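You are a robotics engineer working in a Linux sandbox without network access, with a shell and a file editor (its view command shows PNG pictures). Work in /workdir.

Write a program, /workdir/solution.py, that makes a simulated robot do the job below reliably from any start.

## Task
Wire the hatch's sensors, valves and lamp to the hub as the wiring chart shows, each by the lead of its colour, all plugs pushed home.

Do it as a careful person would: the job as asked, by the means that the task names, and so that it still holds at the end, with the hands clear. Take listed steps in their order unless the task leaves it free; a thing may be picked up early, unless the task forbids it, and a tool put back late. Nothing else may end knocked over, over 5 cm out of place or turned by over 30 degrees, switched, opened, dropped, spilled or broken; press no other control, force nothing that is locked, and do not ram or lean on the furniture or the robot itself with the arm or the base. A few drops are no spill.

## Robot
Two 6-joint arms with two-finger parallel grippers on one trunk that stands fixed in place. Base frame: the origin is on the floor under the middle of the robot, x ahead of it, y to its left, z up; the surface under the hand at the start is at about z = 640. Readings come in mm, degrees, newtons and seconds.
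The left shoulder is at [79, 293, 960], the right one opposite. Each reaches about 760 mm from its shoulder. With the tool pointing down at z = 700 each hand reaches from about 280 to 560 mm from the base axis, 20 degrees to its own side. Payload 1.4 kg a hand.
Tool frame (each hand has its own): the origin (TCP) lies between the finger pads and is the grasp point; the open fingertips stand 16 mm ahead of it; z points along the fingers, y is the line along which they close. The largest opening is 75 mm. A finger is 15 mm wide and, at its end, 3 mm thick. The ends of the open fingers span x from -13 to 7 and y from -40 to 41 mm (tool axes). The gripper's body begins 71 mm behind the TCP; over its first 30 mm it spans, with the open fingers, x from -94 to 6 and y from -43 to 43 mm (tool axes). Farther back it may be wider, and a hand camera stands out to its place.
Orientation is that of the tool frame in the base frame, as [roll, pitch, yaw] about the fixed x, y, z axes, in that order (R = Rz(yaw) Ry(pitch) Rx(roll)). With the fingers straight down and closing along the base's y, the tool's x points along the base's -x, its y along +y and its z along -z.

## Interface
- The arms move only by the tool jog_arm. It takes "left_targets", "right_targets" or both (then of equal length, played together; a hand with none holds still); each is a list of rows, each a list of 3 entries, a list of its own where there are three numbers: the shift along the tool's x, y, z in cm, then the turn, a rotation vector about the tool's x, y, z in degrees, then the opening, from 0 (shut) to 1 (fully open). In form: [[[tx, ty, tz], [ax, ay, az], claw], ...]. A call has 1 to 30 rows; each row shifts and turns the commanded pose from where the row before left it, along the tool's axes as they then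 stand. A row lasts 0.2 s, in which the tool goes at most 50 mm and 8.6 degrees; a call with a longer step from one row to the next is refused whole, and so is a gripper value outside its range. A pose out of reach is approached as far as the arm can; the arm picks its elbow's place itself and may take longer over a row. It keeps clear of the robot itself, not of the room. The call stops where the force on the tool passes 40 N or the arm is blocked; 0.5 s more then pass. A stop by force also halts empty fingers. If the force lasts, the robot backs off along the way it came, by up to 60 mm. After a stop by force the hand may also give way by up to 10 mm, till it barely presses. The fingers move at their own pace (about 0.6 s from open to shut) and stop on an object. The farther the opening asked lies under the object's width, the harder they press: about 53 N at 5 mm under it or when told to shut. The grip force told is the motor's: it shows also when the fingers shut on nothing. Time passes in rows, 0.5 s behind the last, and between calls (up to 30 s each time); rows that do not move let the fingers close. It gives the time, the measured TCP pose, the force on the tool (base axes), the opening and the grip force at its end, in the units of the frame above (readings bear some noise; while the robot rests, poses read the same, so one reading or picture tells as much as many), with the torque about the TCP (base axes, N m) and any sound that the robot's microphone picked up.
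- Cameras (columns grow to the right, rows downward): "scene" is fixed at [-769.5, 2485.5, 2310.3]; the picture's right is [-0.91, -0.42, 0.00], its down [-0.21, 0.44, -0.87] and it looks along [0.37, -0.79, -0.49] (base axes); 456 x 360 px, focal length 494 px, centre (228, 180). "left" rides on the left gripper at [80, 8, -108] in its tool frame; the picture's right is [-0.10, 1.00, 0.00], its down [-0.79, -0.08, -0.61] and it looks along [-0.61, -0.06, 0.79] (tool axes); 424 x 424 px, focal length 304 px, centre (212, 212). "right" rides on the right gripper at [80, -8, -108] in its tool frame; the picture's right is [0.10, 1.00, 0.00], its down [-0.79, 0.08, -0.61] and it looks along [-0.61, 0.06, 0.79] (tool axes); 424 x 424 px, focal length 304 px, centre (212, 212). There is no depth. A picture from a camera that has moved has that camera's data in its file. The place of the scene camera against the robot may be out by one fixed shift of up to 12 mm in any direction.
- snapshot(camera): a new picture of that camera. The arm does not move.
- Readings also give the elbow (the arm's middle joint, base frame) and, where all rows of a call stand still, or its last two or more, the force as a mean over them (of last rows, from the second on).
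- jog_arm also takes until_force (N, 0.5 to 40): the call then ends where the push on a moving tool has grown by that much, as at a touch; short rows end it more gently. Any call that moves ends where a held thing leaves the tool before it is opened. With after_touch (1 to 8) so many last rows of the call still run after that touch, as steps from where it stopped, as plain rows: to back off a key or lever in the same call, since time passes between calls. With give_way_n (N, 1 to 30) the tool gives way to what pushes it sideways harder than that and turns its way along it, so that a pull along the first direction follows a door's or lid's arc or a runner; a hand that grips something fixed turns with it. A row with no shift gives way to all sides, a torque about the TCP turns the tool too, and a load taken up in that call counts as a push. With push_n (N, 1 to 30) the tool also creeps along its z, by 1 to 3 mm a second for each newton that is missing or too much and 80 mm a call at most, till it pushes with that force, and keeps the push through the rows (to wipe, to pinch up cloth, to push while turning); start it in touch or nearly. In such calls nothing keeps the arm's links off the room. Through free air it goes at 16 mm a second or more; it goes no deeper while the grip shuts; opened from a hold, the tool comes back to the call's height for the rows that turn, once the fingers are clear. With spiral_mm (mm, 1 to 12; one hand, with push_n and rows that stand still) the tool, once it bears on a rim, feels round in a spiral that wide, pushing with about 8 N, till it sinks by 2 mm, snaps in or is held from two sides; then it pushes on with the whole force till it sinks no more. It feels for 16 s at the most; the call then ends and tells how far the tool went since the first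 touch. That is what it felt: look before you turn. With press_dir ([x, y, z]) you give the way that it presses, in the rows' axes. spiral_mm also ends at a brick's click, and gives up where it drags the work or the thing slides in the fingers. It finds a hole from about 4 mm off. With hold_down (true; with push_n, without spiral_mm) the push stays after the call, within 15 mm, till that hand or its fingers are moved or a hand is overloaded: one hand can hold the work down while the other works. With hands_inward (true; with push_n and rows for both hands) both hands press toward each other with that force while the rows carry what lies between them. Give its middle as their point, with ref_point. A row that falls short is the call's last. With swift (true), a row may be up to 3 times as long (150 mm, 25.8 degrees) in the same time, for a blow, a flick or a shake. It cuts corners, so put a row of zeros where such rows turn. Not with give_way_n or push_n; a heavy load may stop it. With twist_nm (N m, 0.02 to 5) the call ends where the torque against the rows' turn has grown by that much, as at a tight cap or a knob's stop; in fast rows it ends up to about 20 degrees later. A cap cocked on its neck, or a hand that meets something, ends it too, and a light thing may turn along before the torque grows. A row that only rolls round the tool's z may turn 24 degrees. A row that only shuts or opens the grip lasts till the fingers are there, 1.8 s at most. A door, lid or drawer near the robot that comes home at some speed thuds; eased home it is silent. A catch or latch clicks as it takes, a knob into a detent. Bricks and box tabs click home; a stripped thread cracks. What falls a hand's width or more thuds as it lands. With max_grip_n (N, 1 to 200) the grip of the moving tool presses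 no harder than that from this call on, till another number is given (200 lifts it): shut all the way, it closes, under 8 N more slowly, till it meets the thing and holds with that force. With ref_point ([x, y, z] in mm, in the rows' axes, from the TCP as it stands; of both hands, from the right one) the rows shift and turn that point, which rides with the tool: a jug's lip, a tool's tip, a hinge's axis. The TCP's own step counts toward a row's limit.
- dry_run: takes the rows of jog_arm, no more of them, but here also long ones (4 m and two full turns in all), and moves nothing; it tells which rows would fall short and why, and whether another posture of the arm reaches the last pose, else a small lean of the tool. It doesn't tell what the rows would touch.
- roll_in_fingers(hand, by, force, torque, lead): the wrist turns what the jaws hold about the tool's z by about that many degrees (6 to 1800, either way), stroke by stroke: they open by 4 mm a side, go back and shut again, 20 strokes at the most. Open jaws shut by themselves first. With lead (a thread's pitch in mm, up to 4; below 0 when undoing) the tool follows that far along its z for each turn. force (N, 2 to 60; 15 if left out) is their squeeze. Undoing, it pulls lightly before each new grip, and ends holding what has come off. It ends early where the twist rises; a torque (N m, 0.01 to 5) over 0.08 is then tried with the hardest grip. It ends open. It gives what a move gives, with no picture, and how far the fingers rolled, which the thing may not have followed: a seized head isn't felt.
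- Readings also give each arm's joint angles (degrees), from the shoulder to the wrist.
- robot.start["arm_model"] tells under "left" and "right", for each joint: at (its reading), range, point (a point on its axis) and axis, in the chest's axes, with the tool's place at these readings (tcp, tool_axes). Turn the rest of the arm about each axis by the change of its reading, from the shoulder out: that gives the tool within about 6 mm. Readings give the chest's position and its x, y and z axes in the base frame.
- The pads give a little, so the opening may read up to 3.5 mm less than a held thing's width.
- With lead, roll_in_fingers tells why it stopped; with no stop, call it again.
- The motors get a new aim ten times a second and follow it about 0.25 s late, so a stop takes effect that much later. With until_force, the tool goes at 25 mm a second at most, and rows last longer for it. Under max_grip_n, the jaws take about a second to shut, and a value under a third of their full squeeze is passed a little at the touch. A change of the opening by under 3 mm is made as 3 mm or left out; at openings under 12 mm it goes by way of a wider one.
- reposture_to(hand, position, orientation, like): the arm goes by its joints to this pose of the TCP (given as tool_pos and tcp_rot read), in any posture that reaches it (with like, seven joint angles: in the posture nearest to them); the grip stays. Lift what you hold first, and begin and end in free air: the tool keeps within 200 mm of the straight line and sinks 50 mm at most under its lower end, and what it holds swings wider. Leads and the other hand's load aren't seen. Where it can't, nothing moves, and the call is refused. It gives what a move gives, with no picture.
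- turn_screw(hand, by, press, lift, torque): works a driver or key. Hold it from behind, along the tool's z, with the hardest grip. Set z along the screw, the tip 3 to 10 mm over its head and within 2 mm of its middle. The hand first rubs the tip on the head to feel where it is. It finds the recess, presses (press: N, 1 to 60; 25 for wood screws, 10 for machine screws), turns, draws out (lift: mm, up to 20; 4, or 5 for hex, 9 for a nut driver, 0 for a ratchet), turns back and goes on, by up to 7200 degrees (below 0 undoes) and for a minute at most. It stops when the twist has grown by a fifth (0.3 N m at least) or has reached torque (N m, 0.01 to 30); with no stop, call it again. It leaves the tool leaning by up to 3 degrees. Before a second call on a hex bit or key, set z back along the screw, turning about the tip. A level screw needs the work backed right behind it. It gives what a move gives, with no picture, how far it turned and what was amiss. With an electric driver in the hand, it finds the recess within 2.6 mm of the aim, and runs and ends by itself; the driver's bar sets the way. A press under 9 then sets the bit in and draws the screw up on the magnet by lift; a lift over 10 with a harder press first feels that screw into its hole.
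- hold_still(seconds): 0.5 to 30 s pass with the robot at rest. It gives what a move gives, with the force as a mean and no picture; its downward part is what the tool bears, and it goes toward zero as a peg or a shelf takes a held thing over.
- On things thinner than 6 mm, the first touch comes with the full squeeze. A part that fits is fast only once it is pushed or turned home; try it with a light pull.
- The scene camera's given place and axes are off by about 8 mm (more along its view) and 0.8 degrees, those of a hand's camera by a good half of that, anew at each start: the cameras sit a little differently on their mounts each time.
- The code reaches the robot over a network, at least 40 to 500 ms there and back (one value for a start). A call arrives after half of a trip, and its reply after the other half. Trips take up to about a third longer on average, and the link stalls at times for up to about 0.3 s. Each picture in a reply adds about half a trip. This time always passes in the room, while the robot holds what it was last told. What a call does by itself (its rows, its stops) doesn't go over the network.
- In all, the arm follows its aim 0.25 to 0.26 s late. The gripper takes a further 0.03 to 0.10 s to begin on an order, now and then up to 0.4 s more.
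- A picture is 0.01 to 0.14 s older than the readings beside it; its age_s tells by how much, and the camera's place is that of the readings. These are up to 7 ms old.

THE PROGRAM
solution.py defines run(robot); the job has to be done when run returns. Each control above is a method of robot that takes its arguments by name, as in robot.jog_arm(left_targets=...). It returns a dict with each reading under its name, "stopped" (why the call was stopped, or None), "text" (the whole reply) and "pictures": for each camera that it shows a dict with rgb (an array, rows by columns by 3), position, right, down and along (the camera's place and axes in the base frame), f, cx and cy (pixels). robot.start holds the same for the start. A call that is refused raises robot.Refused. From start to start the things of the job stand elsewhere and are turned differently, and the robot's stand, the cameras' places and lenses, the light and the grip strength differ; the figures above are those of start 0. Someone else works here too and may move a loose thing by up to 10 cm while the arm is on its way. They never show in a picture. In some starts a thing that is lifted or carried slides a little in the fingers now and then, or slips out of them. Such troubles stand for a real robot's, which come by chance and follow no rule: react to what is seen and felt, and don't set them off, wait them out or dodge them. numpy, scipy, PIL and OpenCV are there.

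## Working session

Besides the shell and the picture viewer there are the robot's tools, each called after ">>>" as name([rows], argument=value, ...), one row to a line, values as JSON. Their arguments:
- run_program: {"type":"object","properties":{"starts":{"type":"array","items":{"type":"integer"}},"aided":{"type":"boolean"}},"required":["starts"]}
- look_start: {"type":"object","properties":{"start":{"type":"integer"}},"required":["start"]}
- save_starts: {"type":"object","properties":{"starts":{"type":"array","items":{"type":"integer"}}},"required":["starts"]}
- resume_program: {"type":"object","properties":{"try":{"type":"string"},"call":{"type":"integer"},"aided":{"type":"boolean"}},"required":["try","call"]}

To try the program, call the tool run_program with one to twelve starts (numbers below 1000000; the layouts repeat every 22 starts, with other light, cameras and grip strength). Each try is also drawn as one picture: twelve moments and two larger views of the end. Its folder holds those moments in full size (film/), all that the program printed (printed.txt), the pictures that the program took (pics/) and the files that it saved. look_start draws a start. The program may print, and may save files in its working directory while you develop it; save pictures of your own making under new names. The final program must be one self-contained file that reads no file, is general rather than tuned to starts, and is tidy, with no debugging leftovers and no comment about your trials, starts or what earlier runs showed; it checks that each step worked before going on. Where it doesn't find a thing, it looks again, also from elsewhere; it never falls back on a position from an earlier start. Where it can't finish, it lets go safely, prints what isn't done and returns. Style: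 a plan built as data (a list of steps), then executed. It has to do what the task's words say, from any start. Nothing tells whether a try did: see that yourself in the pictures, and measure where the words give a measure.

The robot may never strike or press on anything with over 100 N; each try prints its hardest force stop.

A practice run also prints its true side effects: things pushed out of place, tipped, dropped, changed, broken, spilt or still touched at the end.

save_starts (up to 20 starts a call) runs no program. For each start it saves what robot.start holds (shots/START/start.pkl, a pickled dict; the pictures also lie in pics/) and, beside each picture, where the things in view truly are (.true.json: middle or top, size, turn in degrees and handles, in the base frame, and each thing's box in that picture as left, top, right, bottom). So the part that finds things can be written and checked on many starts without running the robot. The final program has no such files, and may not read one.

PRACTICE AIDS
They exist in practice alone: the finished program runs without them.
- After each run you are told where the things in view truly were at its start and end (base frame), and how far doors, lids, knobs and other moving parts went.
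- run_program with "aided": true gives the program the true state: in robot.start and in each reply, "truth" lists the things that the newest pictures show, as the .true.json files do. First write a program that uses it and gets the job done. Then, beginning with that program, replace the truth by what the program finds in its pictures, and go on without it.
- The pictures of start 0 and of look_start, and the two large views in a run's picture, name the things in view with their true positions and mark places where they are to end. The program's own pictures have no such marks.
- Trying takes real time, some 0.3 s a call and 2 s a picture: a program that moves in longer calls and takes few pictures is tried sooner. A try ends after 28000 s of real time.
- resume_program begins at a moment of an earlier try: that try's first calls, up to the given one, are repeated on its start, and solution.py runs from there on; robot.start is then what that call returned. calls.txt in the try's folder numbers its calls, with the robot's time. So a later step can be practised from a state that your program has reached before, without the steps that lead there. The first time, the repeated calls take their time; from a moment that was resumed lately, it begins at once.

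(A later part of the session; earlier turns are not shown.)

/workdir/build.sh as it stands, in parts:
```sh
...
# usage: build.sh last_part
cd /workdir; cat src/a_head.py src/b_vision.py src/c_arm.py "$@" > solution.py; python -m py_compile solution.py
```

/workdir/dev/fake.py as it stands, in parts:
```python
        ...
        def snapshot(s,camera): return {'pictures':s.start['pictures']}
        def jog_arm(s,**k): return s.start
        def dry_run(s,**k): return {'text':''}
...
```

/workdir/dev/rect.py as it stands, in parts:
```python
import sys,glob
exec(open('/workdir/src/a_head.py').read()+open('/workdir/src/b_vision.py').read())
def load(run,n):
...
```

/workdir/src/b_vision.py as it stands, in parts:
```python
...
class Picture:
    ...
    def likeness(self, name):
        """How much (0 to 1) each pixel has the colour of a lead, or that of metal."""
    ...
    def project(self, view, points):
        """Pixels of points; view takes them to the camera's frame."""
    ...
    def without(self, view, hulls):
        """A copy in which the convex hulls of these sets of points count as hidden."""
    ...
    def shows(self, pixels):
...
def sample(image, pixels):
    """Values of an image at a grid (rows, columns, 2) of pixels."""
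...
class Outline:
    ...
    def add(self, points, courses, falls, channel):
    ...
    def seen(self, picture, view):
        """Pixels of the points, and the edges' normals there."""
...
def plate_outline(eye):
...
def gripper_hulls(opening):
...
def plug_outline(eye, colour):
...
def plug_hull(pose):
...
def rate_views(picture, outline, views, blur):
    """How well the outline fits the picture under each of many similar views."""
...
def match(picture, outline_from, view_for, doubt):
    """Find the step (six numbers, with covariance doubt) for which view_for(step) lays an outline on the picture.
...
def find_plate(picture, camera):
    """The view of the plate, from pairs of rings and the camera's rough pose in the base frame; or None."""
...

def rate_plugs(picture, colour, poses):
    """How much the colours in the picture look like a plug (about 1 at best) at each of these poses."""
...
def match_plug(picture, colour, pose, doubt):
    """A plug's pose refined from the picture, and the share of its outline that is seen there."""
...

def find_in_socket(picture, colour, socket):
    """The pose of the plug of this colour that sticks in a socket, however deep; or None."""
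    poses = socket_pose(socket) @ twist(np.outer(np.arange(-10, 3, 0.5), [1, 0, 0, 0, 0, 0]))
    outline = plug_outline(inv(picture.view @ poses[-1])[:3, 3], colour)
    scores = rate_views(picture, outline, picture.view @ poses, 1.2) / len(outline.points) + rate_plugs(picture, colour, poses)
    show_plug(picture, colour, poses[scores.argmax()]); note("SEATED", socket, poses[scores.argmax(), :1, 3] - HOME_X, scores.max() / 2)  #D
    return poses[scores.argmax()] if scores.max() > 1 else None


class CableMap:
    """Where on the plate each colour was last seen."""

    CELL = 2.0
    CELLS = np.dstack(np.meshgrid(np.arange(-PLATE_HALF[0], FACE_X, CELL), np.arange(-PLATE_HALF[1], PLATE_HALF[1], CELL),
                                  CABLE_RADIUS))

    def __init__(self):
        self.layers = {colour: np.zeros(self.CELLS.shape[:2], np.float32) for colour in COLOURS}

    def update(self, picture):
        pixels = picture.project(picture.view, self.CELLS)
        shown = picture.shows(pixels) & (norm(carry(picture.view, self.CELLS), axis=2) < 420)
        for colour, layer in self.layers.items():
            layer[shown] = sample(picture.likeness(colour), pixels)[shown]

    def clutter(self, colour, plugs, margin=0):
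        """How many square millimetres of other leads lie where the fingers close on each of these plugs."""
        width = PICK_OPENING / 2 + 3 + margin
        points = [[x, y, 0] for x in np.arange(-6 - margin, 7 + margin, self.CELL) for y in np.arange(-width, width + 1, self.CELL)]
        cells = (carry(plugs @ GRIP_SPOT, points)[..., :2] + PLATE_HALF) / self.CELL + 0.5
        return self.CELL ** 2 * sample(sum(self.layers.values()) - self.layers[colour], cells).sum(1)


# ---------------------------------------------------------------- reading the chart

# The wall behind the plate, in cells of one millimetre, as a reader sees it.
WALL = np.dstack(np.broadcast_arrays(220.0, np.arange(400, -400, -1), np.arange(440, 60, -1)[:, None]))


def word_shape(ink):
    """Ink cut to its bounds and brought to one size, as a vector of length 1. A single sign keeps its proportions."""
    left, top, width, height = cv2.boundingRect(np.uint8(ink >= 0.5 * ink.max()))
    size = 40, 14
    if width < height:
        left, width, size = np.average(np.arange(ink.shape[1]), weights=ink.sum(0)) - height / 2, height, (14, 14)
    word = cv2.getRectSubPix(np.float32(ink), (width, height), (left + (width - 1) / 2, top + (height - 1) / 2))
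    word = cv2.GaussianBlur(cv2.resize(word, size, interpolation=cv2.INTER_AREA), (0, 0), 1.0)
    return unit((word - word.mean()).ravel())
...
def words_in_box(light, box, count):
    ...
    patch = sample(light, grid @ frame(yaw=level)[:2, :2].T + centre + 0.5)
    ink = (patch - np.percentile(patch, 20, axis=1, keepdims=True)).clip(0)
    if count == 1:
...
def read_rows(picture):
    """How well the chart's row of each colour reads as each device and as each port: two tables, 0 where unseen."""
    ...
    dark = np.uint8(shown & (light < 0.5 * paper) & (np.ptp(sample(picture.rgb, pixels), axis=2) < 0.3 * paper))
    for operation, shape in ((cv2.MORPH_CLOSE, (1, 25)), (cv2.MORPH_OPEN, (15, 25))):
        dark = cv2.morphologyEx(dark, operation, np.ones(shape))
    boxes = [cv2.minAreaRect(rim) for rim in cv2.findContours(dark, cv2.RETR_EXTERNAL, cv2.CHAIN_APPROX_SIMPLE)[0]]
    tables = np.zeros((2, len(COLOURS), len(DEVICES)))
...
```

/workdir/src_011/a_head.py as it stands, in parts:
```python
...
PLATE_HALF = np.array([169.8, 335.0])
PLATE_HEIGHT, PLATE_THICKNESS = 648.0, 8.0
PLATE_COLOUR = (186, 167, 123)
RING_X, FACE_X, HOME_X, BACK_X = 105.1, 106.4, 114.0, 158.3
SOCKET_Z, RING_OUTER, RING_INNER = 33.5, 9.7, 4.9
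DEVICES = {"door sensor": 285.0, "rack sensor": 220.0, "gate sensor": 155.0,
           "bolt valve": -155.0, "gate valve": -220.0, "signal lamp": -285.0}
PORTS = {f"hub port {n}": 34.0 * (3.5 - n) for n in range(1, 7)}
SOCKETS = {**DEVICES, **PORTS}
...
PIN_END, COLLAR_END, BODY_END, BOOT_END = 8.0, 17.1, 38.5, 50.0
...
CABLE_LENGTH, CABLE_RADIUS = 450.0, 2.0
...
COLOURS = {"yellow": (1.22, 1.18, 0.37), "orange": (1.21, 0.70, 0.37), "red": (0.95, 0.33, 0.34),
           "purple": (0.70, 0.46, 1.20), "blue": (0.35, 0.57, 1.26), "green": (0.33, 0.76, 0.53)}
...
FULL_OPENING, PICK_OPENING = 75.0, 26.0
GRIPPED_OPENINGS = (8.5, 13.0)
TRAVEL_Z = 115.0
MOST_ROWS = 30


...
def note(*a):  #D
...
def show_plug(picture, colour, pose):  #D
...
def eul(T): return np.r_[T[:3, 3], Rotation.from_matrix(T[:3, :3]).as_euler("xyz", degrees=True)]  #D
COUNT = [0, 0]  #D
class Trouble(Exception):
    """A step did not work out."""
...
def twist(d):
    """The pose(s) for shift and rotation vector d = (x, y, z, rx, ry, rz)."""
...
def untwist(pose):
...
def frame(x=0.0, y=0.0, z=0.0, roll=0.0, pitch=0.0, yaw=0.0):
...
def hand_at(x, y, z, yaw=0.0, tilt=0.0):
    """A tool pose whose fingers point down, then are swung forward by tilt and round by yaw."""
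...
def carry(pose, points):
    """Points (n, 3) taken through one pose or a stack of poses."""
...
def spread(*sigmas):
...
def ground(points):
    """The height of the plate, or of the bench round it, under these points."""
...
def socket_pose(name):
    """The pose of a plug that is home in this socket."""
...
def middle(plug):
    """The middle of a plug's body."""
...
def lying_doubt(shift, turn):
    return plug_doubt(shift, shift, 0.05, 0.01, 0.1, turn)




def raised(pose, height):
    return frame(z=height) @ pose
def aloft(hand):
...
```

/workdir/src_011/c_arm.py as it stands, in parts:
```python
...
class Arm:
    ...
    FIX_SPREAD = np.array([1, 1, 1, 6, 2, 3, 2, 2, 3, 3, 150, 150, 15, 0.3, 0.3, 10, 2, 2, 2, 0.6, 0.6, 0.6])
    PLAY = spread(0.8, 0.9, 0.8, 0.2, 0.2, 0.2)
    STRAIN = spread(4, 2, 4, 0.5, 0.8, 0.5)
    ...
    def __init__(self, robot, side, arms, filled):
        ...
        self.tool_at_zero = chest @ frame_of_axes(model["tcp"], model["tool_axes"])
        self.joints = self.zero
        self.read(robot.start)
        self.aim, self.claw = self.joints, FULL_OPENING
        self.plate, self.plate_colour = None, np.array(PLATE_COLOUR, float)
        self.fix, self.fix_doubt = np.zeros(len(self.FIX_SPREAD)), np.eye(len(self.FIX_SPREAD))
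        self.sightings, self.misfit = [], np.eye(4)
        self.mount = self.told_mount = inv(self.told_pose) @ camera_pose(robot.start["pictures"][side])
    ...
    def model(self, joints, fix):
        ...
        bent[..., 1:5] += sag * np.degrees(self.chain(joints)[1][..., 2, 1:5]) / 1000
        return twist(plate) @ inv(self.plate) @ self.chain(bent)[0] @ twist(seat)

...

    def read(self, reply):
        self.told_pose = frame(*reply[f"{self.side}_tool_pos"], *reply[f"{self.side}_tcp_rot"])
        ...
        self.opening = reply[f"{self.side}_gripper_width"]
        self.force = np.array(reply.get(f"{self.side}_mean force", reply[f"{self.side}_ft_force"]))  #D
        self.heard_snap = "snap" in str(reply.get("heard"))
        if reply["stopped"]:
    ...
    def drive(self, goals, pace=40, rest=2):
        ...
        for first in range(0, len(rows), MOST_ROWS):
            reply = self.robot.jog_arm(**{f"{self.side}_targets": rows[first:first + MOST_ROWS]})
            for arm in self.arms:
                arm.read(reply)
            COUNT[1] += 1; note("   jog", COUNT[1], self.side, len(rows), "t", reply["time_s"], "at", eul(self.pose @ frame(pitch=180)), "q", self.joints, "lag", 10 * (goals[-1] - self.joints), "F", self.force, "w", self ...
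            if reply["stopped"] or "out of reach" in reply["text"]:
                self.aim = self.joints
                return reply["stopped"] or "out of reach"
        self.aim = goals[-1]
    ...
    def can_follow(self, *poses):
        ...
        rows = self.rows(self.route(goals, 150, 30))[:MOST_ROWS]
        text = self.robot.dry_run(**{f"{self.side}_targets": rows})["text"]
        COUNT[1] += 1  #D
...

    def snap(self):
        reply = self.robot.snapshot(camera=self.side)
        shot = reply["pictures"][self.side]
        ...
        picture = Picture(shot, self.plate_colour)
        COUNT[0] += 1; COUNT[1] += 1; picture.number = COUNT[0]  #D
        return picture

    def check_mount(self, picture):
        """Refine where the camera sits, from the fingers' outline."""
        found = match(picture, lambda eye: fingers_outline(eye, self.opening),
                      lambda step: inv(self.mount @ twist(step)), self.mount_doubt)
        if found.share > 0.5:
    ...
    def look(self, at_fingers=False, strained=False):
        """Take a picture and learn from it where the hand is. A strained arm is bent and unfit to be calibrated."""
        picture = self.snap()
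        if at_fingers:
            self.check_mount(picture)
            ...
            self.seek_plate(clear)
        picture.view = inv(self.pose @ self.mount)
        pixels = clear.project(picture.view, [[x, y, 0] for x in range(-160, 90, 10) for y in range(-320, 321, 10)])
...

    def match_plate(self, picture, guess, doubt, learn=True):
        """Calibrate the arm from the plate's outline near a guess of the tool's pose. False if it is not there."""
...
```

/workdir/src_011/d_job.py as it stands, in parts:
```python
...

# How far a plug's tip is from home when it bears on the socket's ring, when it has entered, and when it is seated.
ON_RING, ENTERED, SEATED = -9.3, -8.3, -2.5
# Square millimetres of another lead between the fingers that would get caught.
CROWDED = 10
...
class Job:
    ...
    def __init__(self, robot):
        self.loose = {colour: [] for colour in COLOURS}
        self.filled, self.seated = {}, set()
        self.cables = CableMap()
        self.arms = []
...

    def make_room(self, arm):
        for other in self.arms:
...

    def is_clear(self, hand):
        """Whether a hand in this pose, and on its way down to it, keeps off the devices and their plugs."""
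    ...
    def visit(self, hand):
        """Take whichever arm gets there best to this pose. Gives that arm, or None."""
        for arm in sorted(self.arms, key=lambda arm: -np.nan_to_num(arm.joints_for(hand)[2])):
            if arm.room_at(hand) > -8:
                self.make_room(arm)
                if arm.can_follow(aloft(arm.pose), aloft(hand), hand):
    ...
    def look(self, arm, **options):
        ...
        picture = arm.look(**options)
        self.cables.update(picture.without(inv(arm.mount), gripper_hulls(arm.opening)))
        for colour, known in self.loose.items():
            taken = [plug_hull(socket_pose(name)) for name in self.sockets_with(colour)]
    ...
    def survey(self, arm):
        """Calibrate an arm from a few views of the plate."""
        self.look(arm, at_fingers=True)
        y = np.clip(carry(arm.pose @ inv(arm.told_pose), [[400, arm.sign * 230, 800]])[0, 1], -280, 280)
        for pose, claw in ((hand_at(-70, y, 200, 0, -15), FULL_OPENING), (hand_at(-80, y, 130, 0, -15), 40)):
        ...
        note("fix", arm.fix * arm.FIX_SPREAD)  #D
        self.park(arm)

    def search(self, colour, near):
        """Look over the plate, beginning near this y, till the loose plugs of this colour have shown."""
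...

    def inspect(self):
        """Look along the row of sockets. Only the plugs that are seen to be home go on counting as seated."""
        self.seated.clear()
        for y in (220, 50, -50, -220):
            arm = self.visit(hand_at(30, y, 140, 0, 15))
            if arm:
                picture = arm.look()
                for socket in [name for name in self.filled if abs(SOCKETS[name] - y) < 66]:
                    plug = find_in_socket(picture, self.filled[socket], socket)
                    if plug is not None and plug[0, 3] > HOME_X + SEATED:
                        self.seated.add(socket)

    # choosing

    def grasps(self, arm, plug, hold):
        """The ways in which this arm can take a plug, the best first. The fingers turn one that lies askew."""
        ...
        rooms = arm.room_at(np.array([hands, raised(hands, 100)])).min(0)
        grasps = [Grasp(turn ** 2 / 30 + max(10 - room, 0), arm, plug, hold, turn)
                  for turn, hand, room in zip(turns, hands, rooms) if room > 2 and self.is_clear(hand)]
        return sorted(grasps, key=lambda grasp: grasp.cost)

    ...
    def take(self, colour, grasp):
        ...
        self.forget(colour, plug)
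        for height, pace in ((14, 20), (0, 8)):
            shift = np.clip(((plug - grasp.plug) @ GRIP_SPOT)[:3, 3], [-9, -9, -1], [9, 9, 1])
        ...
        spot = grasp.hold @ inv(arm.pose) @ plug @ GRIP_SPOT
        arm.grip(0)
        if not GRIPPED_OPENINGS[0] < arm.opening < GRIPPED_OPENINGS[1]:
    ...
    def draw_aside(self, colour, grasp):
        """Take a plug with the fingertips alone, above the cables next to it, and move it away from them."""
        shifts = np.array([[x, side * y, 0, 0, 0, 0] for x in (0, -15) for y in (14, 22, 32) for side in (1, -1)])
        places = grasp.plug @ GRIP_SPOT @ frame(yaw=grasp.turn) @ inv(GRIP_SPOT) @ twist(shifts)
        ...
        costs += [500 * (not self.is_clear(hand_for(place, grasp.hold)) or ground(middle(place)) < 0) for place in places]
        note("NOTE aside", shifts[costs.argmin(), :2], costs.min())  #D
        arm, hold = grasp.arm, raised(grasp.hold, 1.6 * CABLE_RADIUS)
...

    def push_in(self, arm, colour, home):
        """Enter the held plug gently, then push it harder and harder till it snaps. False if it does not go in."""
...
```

```bash
cd /workdir && python3 - <<'E'
s=open('src/b_vision.py').read()
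s=s.replace('''    size = 40, 14
    if width < height:
        left, width, size = np.average(np.arange(ink.shape[1]), weights=ink.sum(0)) - height / 2, height, (14, 14)
''','''    blur = 1.0
    if width < height:
        left, width, blur = np.average(np.arange(ink.shape[1]), weights=ink.sum(0) + 1e-9) - height / 2, height, 2.8
''').replace("cv2.resize(word, size, interpolation=cv2.INTER_AREA), (0, 0), 1.0)","cv2.resize(word, (40, 14), interpolation=cv2.INTER_AREA), (0, 0), blur, sigmaY=1)")
open('src/b_vision.py','w').write(s)
E
python3 dev/chart.py 011 0:11 13:12
```

```text
  0 11  | 81/ 34 83/ 31 76/ 66 84/ 40 89/ 44 81/ 24 | 98/ 31 82/  3 -7/-16 88/  7 98/ 14 86/ 17
  0 12  | 88/ 38 86/ 33 79/ 66 85/ 38 91/ 44 84/ 30 |   --   83/  7 93/ 11 87/  5 97/ 15 87/ 15
 10 11  |   --     --     --   80/ 37 85/ 41   --   | 95/ 30 84/  6   --   87/  7 97/ 13 83/ 13
 10 12  | 80/ 37 76/ 30 -11/-22 82/ 39 86/ 40   --   | 94/ 29 81/  4 92/ 12 85/  7 97/ 13 85/ 12
 13 11  | 84/ 36 80/ 31 82/ 66 83/ 35 91/ 43 82/ 27 | 98/ 33 84/ 10 94/  6 89/  9 97/ 17 84/ 16
 13 12  | 89/ 38 76/ 26 80/ 68 85/ 37 89/ 43 86/ 29 | 98/ 30 84/  7 95/  6 89/  9 97/ 14 88/ 19
 14 11  |   --   -19/-16   --   83/ 40 82/ 42   --   | 95/ 32 84/  7 93/ 12 88/  6 95/ 12 85/ 14
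 14 12  |   --   31/  2 12/  0 81/ 39 87/ 43   --   |   --   82/  3 94/ 12 87/  7 97/ 13 82/ 10
 15 11  | 87/ 37 83/ 33 80/ 71 85/ 38 91/ 43 84/ 28 | 96/ 29 83/  6   --   89/  8 98/ 15 88/ 20
 15 12  | 84/ 35 88/ 33 83/ 68 87/ 38 92/ 45 87/ 29 | 97/ 32 83/  6 95/  7 89/  8 99/ 14 86/ 17
  2 11  |   --   74/ 29   --    4/-10 82/ 41   --   | 96/ 30 81/  3 93/ 13 87/  6 97/ 14 85/ 14
  2 12  | -1/-22 -24/-20   --   75/ 37 87/ 44 80/ 27 | 92/ 31 84/  5 92/ 12 89/  9 94/  9 86/ 15
  3 11  | 86/ 37 75/ 29 78/ 69 82/ 40 88/ 42 83/ 27 | 98/ 34 84/  9 95/  8 89/ 10 98/ 16 84/ 14
  3 12  | 84/ 37 84/ 33  8/ -5 85/ 39 89/ 42 83/ 28 | 97/ 33 84/  6 93/ 13 88/  6 98/ 13 86/ 14
  4 11  | 43/ 35 30/ -5 -15/-28 82/ 38 88/ 40 36/ 19 | 93/ 31 83/  4 92/  7 86/  6 98/ 15 83/ 14
  4 12  | 82/ 35 36/ -6  9/ -2 77/ 35 85/ 41 82/ 27 | 90/ 30 84/  6 95/ 10 89/  6 94/ 10 86/ 16
  6 11  |   --     --     --    4/ -2 12/  1   --   | 88/ 27 83/  6 90/ 11 85/  6 93/ 12 80/  6
  6 12  |   --     --     --     --     --     --   | 86/ 23   --   84/ 15 86/  8 87/ 10   --  
  7 11  | 85/ 33 81/ 30 83/ 69 86/ 39 91/ 43 84/ 31 | 96/ 31 82/  6 94/  8 88/  9 98/ 13 87/ 19
  7 12  | 83/ 34 82/ 31 81/ 69 87/ 37 89/ 41 85/ 30 | 97/ 31 82/  5 94/ 11 88/  9 96/ 12 85/ 17
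0.14892101287841797
```

```bash
cd /workdir && python3 - <<'E'
s=open('src/b_vision.py').read()
s=s.replace('''    for operation, shape in ((cv2.MORPH_CLOSE, (1, 25)), (cv2.MORPH_OPEN, (15, 25))):
        dark = cv2.morphologyEx(dark, operation, np.ones(shape))
''','''    cv2.drawContours(dark, rims(dark), -1, 1, cv2.FILLED)
    dark = cv2.morphologyEx(cv2.morphologyEx(dark, cv2.MORPH_OPEN, np.ones((13, 4))), cv2.MORPH_CLOSE, np.ones((1, 31)))
''').replace("cv2.findContours(dark, cv2.RETR_EXTERNAL, cv2.CHAIN_APPROX_SIMPLE)[0]","rims(dark)").replace('''def word_shape''','''def rims(mask):
    return cv2.findContours(mask, cv2.RETR_EXTERNAL, cv2.CHAIN_APPROX_SIMPLE)[0]


def word_shape''').replace("np.ones((13, 4))","np.ones((13, 5))").replace("np.percentile(patch, 20, axis=1, keepdims=True)","np.percentile(patch, 15, axis=1, keepdims=True)")
open('src/b_vision.py','w').write(s)
E
python3 dev/chart.py 011 6:11 6:12 14:12
```

```text
  0 11  | 80/ 36 83/ 31 81/ 70 84/ 39 89/ 43 82/ 25 | 98/ 31 82/  3 62/  2 88/  7 98/ 14 85/ 17
  0 12  | 87/ 38 86/ 33 83/ 71 87/ 40 92/ 44 85/ 31 |   --   83/  7 93/ 11 87/  5 97/ 15 87/ 15
 10 11  | 76/ 34 75/ 27 78/ 65 83/ 39 88/ 41 78/ 26 | 95/ 30 84/  6   --   87/  7 97/ 13 83/ 13
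 10 12  | 79/ 36 71/ 28 77/ 63 84/ 40 86/ 40 77/ 28 | 94/ 29 81/  4 92/ 12 85/  7 97/ 13 79/  6
 13 11  | 88/ 36 87/ 34 82/ 66 83/ 34 93/ 44 87/ 28 | 98/ 33 84/ 10 95/  6 89/  9 97/ 17 84/ 16
 13 12  | 88/ 38 83/ 30 81/ 69 84/ 37 89/ 43 86/ 29 | 98/ 30 84/  7 94/  7 89/  9 98/ 16 88/ 19
 14 11  | -17/-36 70/ 27 73/ 66 81/ 39 88/ 42 77/ 28 | 95/ 32 84/  6 96/  7 87/  7 98/ 15 85/ 14
 14 12  | 12/-15 72/ 29 78/ 70 81/ 39 88/ 43 73/ 24 |   --   82/  3 94/  6 88/  6 97/ 13 82/ 10
 15 11  | 88/ 38 87/ 33 83/ 72 88/ 38 93/ 42 88/ 30 | 96/ 29 83/  6   --   89/  8 98/ 15 88/ 20
 15 12  | 92/ 38 89/ 33 84/ 69 87/ 38 93/ 44 87/ 29 | 97/ 31 83/  6 95/  7 89/  8 99/ 16 86/ 18
  2 11  | 76/ 33 73/ 28 76/ 69 79/ 36 85/ 42 74/ 29 | 95/ 33 81/  2 93/ 13 87/  6 97/ 14 85/ 14
  2 12  | 74/ 30 72/ 28 76/ 69 79/ 39 90/ 44 77/ 28 | 92/ 31 84/  5 92/  6 89/  9 96/ 13 86/ 15
  3 11  | 83/ 36 76/ 29 81/ 74 84/ 39 89/ 41 80/ 23 | 98/ 34 84/  8 96/  7 88/  7 98/ 16 84/ 14
  3 12  | 82/ 36 84/ 32 80/ 72 85/ 40 90/ 41 85/ 29 | 97/ 33 84/  5 96/  8 87/  4 98/ 13 85/ 14
  4 11  | -3/-17 72/ 29 80/ 73 81/ 37 87/ 39 78/ 26 | 97/ 31 86/  9 96/  7 90/  9 98/ 15 83/ 14
  4 12  | 78/ 34 80/ 31 75/ 67 79/ 37 87/ 41 81/ 28 | 96/ 31 84/  5 95/ 10 88/  5 98/ 15 89/ 18
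  6 11  | 71/ 34 61/ 25 69/ 60 72/ 34 76/ 39 72/ 27 | 88/ 27 83/  6 90/ 10 85/  6 93/ 12 72/  1
  6 12  | 70/ 29   --   70/ 63 75/ 37 75/ 41   --   | 91/ 24   --   84/ 15 86/  8 92/ 10   --  
  7 11  | 88/ 36 81/ 30 83/ 70 86/ 38 90/ 42 87/ 32 | 96/ 31 82/  5 94/  8 87/  7 98/ 13 89/ 21
  7 12  | 85/ 36 84/ 32 83/ 71 87/ 37 89/ 41 87/ 31 | 97/ 31 82/  5 93/  8 88/  9 98/ 15 85/ 17
0.14635968208312988
```

```bash
cd /workdir && python3 - <<'E'
import glob,re,numpy as np
H=[]
for r in (0,2,3,4,6,7,10,15):
    L=re.findall(r' plug \[(.*?)\] \S+ hand \[(.*?)\]',open(f'runs/011_start{r}/log.txt').read())
    H+=[np.array((a+' '+b).split(),float) for a,b in L]
H=np.array(H); F=H[H[:,8]<8]; print(len(F)); print(np.percentile(F[:,[2,6,7,8]],[0,3,25,50,75,97,100],axis=0).round(1))
E
grep -ho "'left hand out of reach.*" runs/011_start13/log.txt | head -2; sed -n '/def __init__/,/def /p' dev/fake.py | head -30; wc -l dev/fake.py
```

```text
110
[[ 5.1 -2.8 -6.6 -1.1]
 [ 5.4 -1.5 -2.  -0.8]
 [ 5.8 -0.3 -0.8 -0.2]
 [ 6.1  0.3  0.1  0.3]
 [ 6.5  1.   0.6  0.6]
 [ 7.   2.   1.9  1.7]
 [ 7.4  3.9  2.6  4.5]]
'left hand out of reach, approached as far as the arm can': "row 16 (row 16: the arm would meet the robot's body; short by 10.0 mm and 0.0 degrees)"}
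24 dev/fake.py
```

```bash
cd /workdir && python3 - <<'E'
def sub(s,a,b):
    assert s.count(a)==1,(s.count(a),a); return s.replace(a,b)
def between(s,a,b,new):
    i=s.index(a); j=s.index(b,i) if b else len(s); return s[:i]+new+s[j:]
s=open('src/a_head.py').read()
s=sub(s,'''0.01, 0.1, turn)




def''','''0.01, 0.1, turn)


def''')
s=sub(s,"MOST_ROWS = 30\n","MOST_ROWS, MOST_ATTEMPTS = 30, 14\n")
open('src/a_head.py','w').write(s)

s=open('src/b_vision.py').read()
s=sub(s,'''def rate_plugs(''','''def find_shifted_plate(picture, view):
    """The view of a plate that may have slid on the bench since this view held."""
    shifts = np.array([[x, y, 0, 0, 0, yaw] for x in range(-120, 121, 5) for y in range(-120, 121, 5)
                       for yaw in np.arange(-12, 12.1, 1.5)])
    shifts = shifts[np.argsort(norm(shifts, axis=1))]
    views = view @ twist(shifts)
    scores = rate_views(picture, plate_outline(inv(view)[:3, 3]), views, 2.5)
    return views[np.argmax(scores - norm(shifts, axis=1) / 20)]


def rate_plugs(''')
s=between(s,'def find_in_socket','# ---------------------------------------------------------------- reading','''def find_in_socket(picture, colour, socket):
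    """The pose of the plug of this colour that sticks in a socket, however deep; or None."""
    poses = socket_pose(socket) @ twist(np.outer(np.arange(-10, 3, 0.5), [1, 0, 0, 0, 0, 0]))
    outline = plug_outline(inv(picture.view @ poses[-1])[:3, 3], colour)
    scores = rate_views(picture, outline, picture.view @ poses, 1.2) / len(outline.points) + rate_plugs(picture, colour, poses)
    show_plug(picture, colour, poses[scores.argmax()]); note("SEATED", socket, poses[scores.argmax(), :1, 3] - HOME_X, scores.max() / 2)  #D
    return poses[scores.argmax()] if scores.max() > 0.8 else None


class CableMap:
    """Where on the plate each colour was last seen."""

    CELL = 2.0
    CELLS = np.dstack(np.meshgrid(np.arange(-PLATE_HALF[0], FACE_X, CELL), np.arange(-PLATE_HALF[1], PLATE_HALF[1], CELL),
                                  CABLE_RADIUS))
    # How high a cable hangs on its way down from a socket.
    DROOP = np.interp(CELLS[..., :1], [-70, 0, HOME_X - BOOT_END], [0, 16, SOCKET_Z - CABLE_RADIUS]) * [0, 0, 1]

    def __init__(self):
        self.layers = {colour: np.zeros(self.CELLS.shape[:2], np.float32) for colour in COLOURS}

    def update(self, picture, plugged):
        for colour, layer in self.layers.items():
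            cells = self.CELLS + self.DROOP * (colour in plugged)
            pixels = picture.project(picture.view, cells)
            shown = picture.shows(pixels) & (norm(carry(picture.view, cells), axis=2) < 420)
            layer[shown] = sample(picture.likeness(colour), pixels)[shown]

    def clutter(self, colour, plugs, margin=0):
        """How many square millimetres of other leads lie where the fingers close on each of these plugs."""
        width = PICK_OPENING / 2 + 3 + margin
        points = [[x, y, 0] for x in np.arange(-6 - margin, 7 + margin, self.CELL) for y in np.arange(-width, width + 1, self.CELL)]
        cells = (carry(plugs @ GRIP_SPOT, points)[..., :2] + PLATE_HALF) / self.CELL + 0.5
        return self.CELL ** 2 * sample(sum(self.layers.values()) - self.layers[colour], cells).sum(1)


''')
open('src/b_vision.py','w').write(s)

s=open('src/c_arm.py').read()
s=sub(s,'''    PLAY = spread(''','''    PLATE_PLACE = [10, 11, 15]
    WORKPLACE = frame(400, 0, PLATE_HEIGHT)
    PLAY = spread(''')
s=sub(s,'''        self.joints = self.zero
        self.read(robot.start)
''','''        self.joints, self.heard_snap = self.zero, False
        self.read(robot.start)
''')
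s=sub(s,'''        self.plate, self.plate_colour = None, np.array(PLATE_COLOUR, float)
        self.fix, self.fix_doubt = np.zeros(len(self.FIX_SPREAD)), np.eye(len(self.FIX_SPREAD))
''','''        self.lost, self.calibrated, self.plate_colour = True, False, np.array(PLATE_COLOUR, float)
        self.prior = self.fix, self.fix_doubt = np.zeros(len(self.FIX_SPREAD)), np.eye(len(self.FIX_SPREAD))
''')
s=sub(s,"inv(self.plate) @","inv(self.WORKPLACE) @")
s=sub(s,'''_ft_force"]))  #D
        self.heard_snap = "snap"''','''_ft_force"]))
        self.heard_snap |= "snap"''')
s=sub(s,'''    def read(self, reply):''','''    def call(self, control, **arguments):
        COUNT[1] += 1  #D
        try:
            return getattr(self.robot, control)(**arguments)
        except self.robot.Refused as refusal:
            raise Trouble(f"{control} was refused: {refusal}") from refusal

    def read(self, reply):''')
s=sub(s,"self.robot.jog_arm(**",'self.call("jog_arm", **')
s=sub(s,"self.robot.dry_run(**",'self.call("dry_run", **')
s=sub(s,"self.robot.snapshot(camera",'self.call("snapshot", camera')
s=sub(s,'COUNT[1] += 1; note("   jog"','note("   jog"')
s=sub(s,'''["text"]
        COUNT[1] += 1  #D
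''','''["text"]
''')
s=sub(s,"COUNT[0] += 1; COUNT[1] += 1;","COUNT[0] += 1;")
s=sub(s,'''    def snap(self):
''','''    def snap(self, at_fingers=False):
        """A new picture, and the same without the gripper and what it holds."""
''')
s=sub(s,'''picture.number = COUNT[0]  #D
        return picture
''','''picture.number = COUNT[0]  #D
        if "snap" in str(reply.get("heard")): note("NOTE snap heard in a picture")  #D
        if at_fingers:
            self.check_mount(picture)
        in_hand = [] if self.held is None else [plug_hull(self.held)]
        return picture, picture.without(inv(self.mount), gripper_hulls(self.opening) + in_hand)
''')
s=between(s,'''        picture = self.snap()
''','''        picture.view = inv(self.pose @ self.mount)''','''        picture, clear = self.snap(at_fingers)
        pose, found = self.match_plate(clear, self.model(self.joints, self.fix), self.STRAIN if strained else self.doubt())
        if strained:
            self.misfit = twist(found.step) if found.share > 0.55 else self.misfit
        elif found.share > 0.55:
            if found.count > 60 and norm(found.step[:3]) > 3.5 and self.calibrated:
                note("NOTE shift", found.step)  #D
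                self.allow_shift(6, 1.2)
                for arm in self.arms:
                    arm.lost = arm is not self
            self.learn(pose, found)
        elif found.count > 50:
            for arm in self.arms:
                arm.lost = True
            raise Trouble("the plate is not where it was")
''')
s=between(s,'''    def match_plate(''',None,'''    def match_plate(self, picture, guess, doubt):
        """The tool's pose, by the plate's outline near a guess, and how well that matched."""
        picture = picture.without(inv(guess @ self.mount), [plug_hull(socket_pose(name)) for name in self.filled])
        found = match(picture, plate_outline, lambda step: inv(guess @ twist(step) @ self.mount), doubt)
        note("  pic", picture.number, self.side, "step", found.step, "share", found.share, "n", found.count)  #D
        return guess @ twist(found.step), found

    def seek_plate(self):
        """Take a picture and look for the plate anywhere in it. False if it is not there."""
        _, clear = self.snap(at_fingers=not self.calibrated)
        if self.calibrated:
            view = find_shifted_plate(clear, inv(self.pose @ self.mount))
        else:
            view = find_plate(clear, self.told_pose @ self.mount)
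        if view is not None:
            pose, found = self.match_plate(clear, inv(self.mount @ view), spread(3, 3, 3, 0.5, 0.5, 0.8))
            if self.calibrated: note("NOTE plate moved", eul(self.pose @ inv(pose))[[0, 1, 5]])  #D
            if found.share > 0.65 and found.count > 60:
                self.allow_shift(100, 10)
                self.learn(pose, found)
                self.lost = False
        note("seek plate", not self.lost)  #D
        return not self.lost

    def allow_shift(self, shift, turn):
        """Keep what was learnt of the arm, but allow for the plate having slid."""
        slack = np.zeros(len(self.fix))
        slack[self.PLATE_PLACE] = shift, shift, turn
        self.prior, self.sightings = (self.fix, self.fix_doubt + spread(*slack / self.FIX_SPREAD)), []

    def learn(self, pose, found):
        """Fit the calibration anew, with one more sighting of the plate."""
        weight = found.information @ inv(np.eye(6) + self.PLAY @ found.information)
        self.sightings.append((self.joints, pose @ self.mount, weight))
        joints, cameras, weights = map(np.array, zip(*self.sightings))
        before, firmness = self.prior[0], inv(self.prior[1])
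        for _ in range(3):
            poses, slopes = self.fix_slopes(joints)
            misses = untwist(inv(poses) @ cameras @ inv(self.mount))
            trust = 1 / (1 + np.einsum("ni,nij,nj->n", misses, weights, misses) / 30)
            trust[-1] = 1
            pull = np.einsum("n,nia,nij->naj", trust, slopes, weights)
            self.fix_doubt = inv(firmness + np.einsum("naj,njb->ab", pull, slopes))
            self.fix = self.fix + self.fix_doubt @ (np.einsum("naj,nj->a", pull, misses) + firmness @ (before - self.fix))
        self.misfit = inv(self.model(self.joints, self.fix)) @ pose
''')
open('src/c_arm.py','w').write(s)

s=open('src/d_job.py').read()
s=sub(s,'''        self.filled, self.seated = {}, set()
''','''        self.chart, self.filled, self.seated = [], {}, set()
        self.attempt, self.in_work = 0, None
        self.dice = np.random.default_rng(0)
''')
s=between(s,'''    def make_room(''','''    def is_clear(''','''    def get_ready(self, arm):
        """Take the other arm out of the way, and see to it that this one knows where the plate is."""
        for other in self.arms:
            if other is not arm:
                self.park(other)
        if arm.lost:
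            self.find_bearings(arm)

    def find_bearings(self, arm):
        """Look for the plate from one place after another."""
        if not arm.calibrated and arm.seek_plate():
            return
        if arm.held is None:
            arm.claw = FULL_OPENING
        near = np.clip(arm.pose[1, 3], -120, 120)
        for (z, tilt), y in itertools.product(((190, 10), (260, 0)), near + np.array([0, 120, -120, 240, -240]) * arm.sign):
            view = hand_at(-50, y, z, 0, tilt)
            if (arm.held is None or z < 200 and abs(y - near) < 200) and arm.can_follow(aloft(arm.pose), view):
                arm.move(aloft(arm.pose), view)
                if arm.seek_plate():
                    return
        raise Trouble("the plate is not in sight")

''')
s=s.replace("self.make_room(","self.get_ready(")
s=sub(s,'''        for arm in sorted(self.arms, key=lambda arm: -np.nan_to_num''','''        for arm in self.arms:
            if np.abs(untwist(inv(hand) @ arm.pose)).max() < 7 and not arm.lost:
                return arm
        for arm in sorted(self.arms, key=lambda arm: -np.nan_to_num''')
s=sub(s,"gripper_hulls(arm.opening)))\n        for colour, known","gripper_hulls(arm.opening)), self.filled.values())\n        for colour, known")
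s=sub(s,'''        self.look(arm, at_fingers=True)
        y = np''','''        if not arm.seek_plate():
            self.get_ready(arm)
        self.look(arm)
        y = np''')
s=sub(s,'''        self.park(arm)

    def search(''','''        arm.calibrated = True
        self.park(arm)

    def read_chart(self):
        """Look at the wall from one place after another till each lead's device and port have been read."""
        tables = np.zeros((2, len(COLOURS), len(DEVICES)))
        views = [hand_at(-70, y, 400, yaw, tilt) for tilt in (47, 40, 52) for y, yaw in ((0, 0), (60, -10), (-60, 0), (90, 0))]
        for view in views:
            for arm in self.arms:
                arm.claw = FULL_OPENING
            arm = self.visit(view)
            if arm:
                rows = read_rows(arm.look().without(inv(arm.mount), gripper_hulls(arm.opening)))
                note("CHART", COUNT[0], "".join(str(n + 1) if ok else "-" for n, ok in zip(rows.argmax(2).ravel(), rows.max(2).ravel() > 0.65)))  #D
                clearer = rows.max(2) > np.maximum(tables.max(2), 0.65)
                tables[clearer] = rows[clearer]
            if tables.any(2).all() and all(len(set(table.argmax(1))) == len(table) for table in tables):
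                break
        if tables.any(2).sum(1).min() < len(COLOURS) - 1:
            raise Trouble("the wiring chart cannot be read")
        devices, ports = (linear_sum_assignment(table, maximize=True)[1] for table in tables)
        self.chart = [(list(DEVICES)[device], colour, list(PORTS)[port]) for device, colour, port in zip(devices, COLOURS, ports)]

    def search(''')
s=between(s,'''    def inspect(''','''    # choosing''','''    def inspect(self):
        """Look along the row of sockets. Only the plugs that are seen to be home go on counting as seated."""
        for y in (220, 50, -50, -220):
            sockets = [name for name in self.seated if abs(SOCKETS[name] - y) < 66]
            arm = sockets and self.visit(hand_at(30, y, 140, 0, 15))
            picture = arm and arm.look()
            for socket in sockets:
                plug = picture and find_in_socket(picture, self.filled[socket], socket)
                if plug is None or plug[0, 3] < HOME_X + SEATED:
                    self.seated.remove(socket)

''')
s=sub(s,'''        grasps = [Grasp(turn ** 2 / 30 + max(10 - room, 0), arm, plug, hold, turn)
                  for turn, hand, room in zip(turns, hands, rooms) if room > 2 and self.is_clear(hand)]
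''','''        costs = np.square(turns) / 30 + np.maximum(10 - rooms, 0) + self.whims(len(turns))
        grasps = [Grasp(cost, arm, plug, hold, turn)
                  for cost, turn, hand, room in zip(costs, turns, hands, rooms) if room > 2 and self.is_clear(hand)]
''')
s=sub(s,'''    def grasps(''','''    def whims(self, count):
        """Random costs that grow as a step drags on, so that the same mishap is not repeated."""
        return self.dice.uniform(0, 3 * max(self.attempt - 3, 0), count)

    def grasps(''')
s=between(s,'''        for height, pace in ((14, 20), (0, 8)):''','''        arm.grip(0)''','''        for height, pace in ((14, 20), (0, 8), (0, 3)):
            shift = np.clip(((plug - grasp.plug) @ GRIP_SPOT)[:3, 3], [-9, -9, -1], [9, 9, 1])
            arm.move(frame(*shift) @ raised(hand_for(grasp.plug, grasp.hold, grasp.turn), height), fine=True, pace=pace)
            picture = arm.look()
            plug, share = match_plug(picture, colour, plug, plug_doubt(0.8, 1.2, 0.8, 0.01, 0.3, 2))
            show_plug(picture, colour, plug); note("plug", eul(plug), share, "hand", eul(inv(plug @ GRIP_SPOT) @ arm.pose @ inv(grasp.hold)))  #D
            if share < 0.45:
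                raise Trouble(f"the {colour} plug is not between the fingers")
            spot = grasp.hold @ inv(arm.pose) @ plug @ GRIP_SPOT
            if np.all(np.abs(spot[:3, 3]) < [3, 4, 2]):
                break
''')
s=between(s,'''        shifts = np.array([[x, side * y''','''        note("NOTE aside"''','''        shifts = np.array([[x, y, 0, 0, 0, 0] for x in (-15, 0, 18) for y in (-32, -22, -14, 0, 14, 22, 32) if x or y])
        places = grasp.plug @ GRIP_SPOT @ frame(yaw=grasp.turn) @ inv(GRIP_SPOT) @ twist(shifts)
        costs = sum(self.cables.clutter(colour, places, margin) for margin in (0, 6)) + norm(shifts, axis=1) / 2
        costs += np.maximum(places[:, 0, 3], 0) + 15 * (shifts[:, 0] > 0) + 10 * self.whims(len(places))
        costs += [500 * (not self.is_clear(hand_for(place, grasp.hold)) or ground(middle(place)) < 0) for place in places]
''')
s=between(s,'''    def push_in(''',None,'''    def push_in(self, arm, colour, home, weight):
        """Enter the held plug gently, then push it harder and harder till it snaps. False if it does not go in.

        The plug bears down on its socket with this weight (N) all the while: a push that lifts makes the plate slide.
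        """
        self.get_ready(arm)
        trail, start, idle = self.line_up(arm, colour, home), arm.joints, arm.force[2]
        arm.heard_snap, drop = False, 0.0

        def pressing(depth, force):
            joints = arm.steered(start, home @ frame(depth, 0, -drop)) + trail
            return joints + arm.lead_for(joints, force)

        arm.go(pressing(-6, 0), pace=3, rest=0)
        arm.go(pressing(-6, 7.5), pace=10)
        depth = self.check_held(arm, colour, strained=True)[0, 3] - HOME_X
        note("ENTRY", untwist(inv(home) @ arm.pose @ arm.held))  #D
        if depth > ENTERED:
            for aim, force in PUSHES:
                drop += np.clip((weight + idle - arm.force[2]) / 3.5, -1.5, 2)
                stopped = arm.drive([pressing(aim, force)], pace=12, rest=3)
                note("PUSH", "snap" * arm.heard_snap, arm.force, np.array([drop, (arm.pose @ arm.held)[0, 3] - HOME_X]))  #D
                if (arm.pose @ arm.held)[0, 3] > HOME_X + SHOVING:
                    note("NOTE sliding")  #D
                    for each in self.arms:
                        each.lost = True
                if stopped or arm.heard_snap or arm.lost:
                    break
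            arm.go(arm.joints, pace=25)
            if arm.heard_snap:
                return True
        drop = 0.0
        arm.go(pressing(-6, 0), pace=25, rest=0)
        arm.go(pressing(-18, 0), pace=5, rest=0)
        if depth <= ENTERED:
            # The camera judges the plug's distance poorly; where it met the ring tells that better.
            sight = (inv(arm.held) @ arm.mount)[:3, 3]
            arm.gripped = arm.held = arm.held @ frame(*sight / sight[0] * np.clip(ON_RING - depth, -2.5, 4))
        return False

    def insert(self, arm, colour, socket):
        if not any(self.push_in(arm, colour, socket_pose(socket), weight) for weight in (3.5, 4.5, 3, 6)):
            raise Trouble(f"the {colour} plug does not go into {socket}")
        self.filled[socket] = colour
        self.let_go(arm)

    def check_seat(self, colour, socket):
        """Look closely at a plug in its socket. One that is not home is drawn out and pushed in anew."""
        above = raised(hand_for(socket_pose(socket)), 55)
        for view in (above, hand_at(30, SOCKETS[socket], 140, 0, 15), frame(y=8) @ above):
            arm = self.visit(view)
            plug = arm and find_in_socket(self.look(arm), colour, socket)
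            if plug is not None and plug[0, 3] > HOME_X + SEATED:
                self.seated.add(socket)
                return
        if plug is not None:
            note("NOTE reseat")  #D
            arm.claw = PICK_OPENING
            self.take(colour, Grasp(0, arm, plug, LEANING, 0))
        del self.filled[socket]
        if plug is not None:
            arm.move(frame(x=-12) @ arm.pose, fine=True, pace=4)
            self.insert(arm, colour, socket)

    def lay_down(self, arm, colour, socket):
        """Lay the held plug on a free place near by."""
        if (arm.pose @ arm.held)[0, 3] > FACE_X - 15:
            arm.move(frame(x=-25) @ arm.pose, pace=10)
        self.get_ready(arm)
        for place in self.rank_places(colour, arm.pose @ arm.held, socket)[0]:
            hand = place @ inv(arm.planned)
            if self.is_clear(hand) and arm.can_follow(aloft(arm.pose), aloft(hand), hand):
                self.put_down(arm, place)
                return

    def recover(self):
        """Get the hands empty and up, if something has gone wrong."""
        for arm in self.arms:
            if arm.held is not None and arm.opening > GRIPPED_OPENINGS[0] and self.attempt < MOST_ATTEMPTS - 1:
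                self.lay_down(arm, *self.in_work)
            if arm.claw == 0:
                self.let_go(arm)

    def fetch(self, colour, socket, side):
        """Bring the lead's end on this side (1 for left, -1 for right) one move nearer to being plugged in."""
        self.search(colour, 200 * side)
        plug = max(self.loose[colour], key=lambda plug: side * plug[1, 3])
        grasp, place = self.choose_direct(plug, socket), None
        if grasp is None:
            grasp, place = self.choose_relay(colour, plug, socket)
        note("CHOSE" if place is None else "RELAY", colour, socket, grasp.arm.side, eul(plug), "turn", grasp.turn, *([] if place is None else [grasp.hold is LEANING, eul(place)]))  #D
        grasp = self.approach(colour, grasp)
        if grasp is None:
            return
        if self.cables.clutter(colour, grasp.plug[None])[0] > 0.5: note("NOTE clutter", self.cables.clutter(colour, grasp.plug[None]))  #D
        if self.attempt % 5 < 4 and self.cables.clutter(colour, grasp.plug[None])[0] > CROWDED:
            self.draw_aside(colour, grasp)
            return
        self.take(colour, grasp)
        if place is None:
            self.insert(grasp.arm, colour, socket)
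        else:
            self.put_down(grasp.arm, place)

    def plug_in(self, colour, socket, side):
        self.in_work = colour, socket
        if socket not in self.filled:
            self.fetch(colour, socket, side)
        if socket in self.filled and socket not in self.seated:
            self.check_seat(colour, socket)
        if socket not in self.seated:
            raise Trouble(f"the {colour} plug has not got to {socket}")
''')
s=sub(s,'''# How far a plug's tip is from home when it bears on the socket's ring, when it has entered, and when it is seated.
ON_RING, ENTERED, SEATED = -9.3, -8.3, -2.5
''','''# A plug's tip against its home: bearing on the socket's ring, entered, seated, and shoving the plate along.
ON_RING, ENTERED, SEATED, SHOVING = -9.3, -8.3, -2.5, 6.5
# The stages of a push: where the tip is aimed, against its home, and the force (N) that the wrist is wound up for.
PUSHES = (-5, 11), (-3.5, 14), (-2, 16), (-1, 18), (0, 20)
''')
open('src/d_job.py','w').write(s)

open('src/e_run.py','w').write('''

# ---------------------------------------------------------------- the plan

def carry_out(job, plan):
    """Do each step, given as an action and its arguments, again and again till it goes through without trouble."""
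    for action, *arguments in plan:
        for job.attempt in range(MOST_ATTEMPTS):
            try:
                job.recover()
                action(*arguments)
                break
            except Trouble as trouble:
                if "not got to" not in str(trouble): note("TROUBLE", trouble)  #D
                if job.attempt == MOST_ATTEMPTS - 1:
                    print(f"Step given up: {trouble}.")


def wiring_plan(job):
    """The leads nearest to the sockets go first, each with its device's end before its hub's end."""
    def distance(row):
        return min([FACE_X - middle(plug)[0] for plug in job.loose[row[1]]], default=np.inf)

    plan = []
    for device, colour, port in sorted(job.chart, key=distance):
        side = np.sign(SOCKETS[device])
        plan += [(job.plug_in, colour, device, side), (job.plug_in, colour, port, -side)]
    return plan


def run(robot):
    job = Job(robot)
    carry_out(job, [*[(job.survey, arm) for arm in job.arms],
                    (job.read_chart,),
                    *[(job.search, colour, 0) for colour in COLOURS]])
    wiring = wiring_plan(job)
    carry_out(job, [*wiring,
                    (job.inspect,),
                    *wiring,
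                    *[(job.park, arm) for arm in job.arms]])
    missing = [socket for socket in SOCKETS if socket not in job.seated]
    print(f"Not plugged in: {', '.join(missing)}." if missing else "All leads are plugged in as the chart shows.")
''')
E
./build.sh src/d_job.py src/e_run.py; cat dev/fake.py; python3 -m pyflakes solution.py 2>&1 | head
```

```text
import pickle,sys,os
os.makedirs('/tmp/fk',exist_ok=True); os.chdir('/tmp/fk')
exec(open('/workdir/solution.py').read())
chart = [("door sensor", "yellow", "hub port 2"), ("rack sensor", "green", "hub port 4"), ("gate sensor", "orange", "hub port 1"), ("bolt valve", "blue", "hub port 6"), ("gate valve", "purple", "hub port 3"), ("signal lamp", "red", "hub port 5")]
for s in sys.argv[1:]:
    class R:
        start=pickle.load(open(f'/workdir/shots/{s}/start.pkl','rb'))
        class Refused(Exception): pass
        def snapshot(s,camera): return {'pictures':s.start['pictures']}
        def jog_arm(s,**k): return s.start
        def dry_run(s,**k): return {'text':''}
    j=Job(R())
    for a in j.arms: j.look(a,at_fingers=True)
    o=[]
    for d,c,p in chart:
        for sock,side in((d,np.sign(SOCKETS[d])),(p,-np.sign(SOCKETS[d]))):
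            P=[q for q in j.loose[c] if q[1,3]*side>0]
            if not P: o.append(f'{c}?'); continue
            if j.choose_direct(P[0],sock) is None:
                t=time.time()
                try: g,pl=j.choose_relay(c,P[0],sock); o.append('%s>%s %s %s t%d %s>%s %.1fs'%(c,sock[-6:],g.arm.side[0],'L' if g.hold is LEANING else 'U' if g.hold is UPRIGHT else 'F',g.turn,eul(P[0])[[0,1,5]].round().astype(int),eul(pl)[[0,1,5]].round().astype(int),time.time()-t))
                except Trouble as e: o.append(str(e).upper())
    print(s,*o,sep=' | ')
cv2.imwrite('/workdir/dev/v.png',cv2.resize((sum(l[...,None]*np.array(COLOURS[c])*PLATE_COLOUR for c,l in j.cables.layers.items())).transpose(1,0,2)[::-1,::-1,::-1].clip(0,255).astype(np.uint8),None,fx=2,fy=2))
python3.13: No module named pyflakes
```

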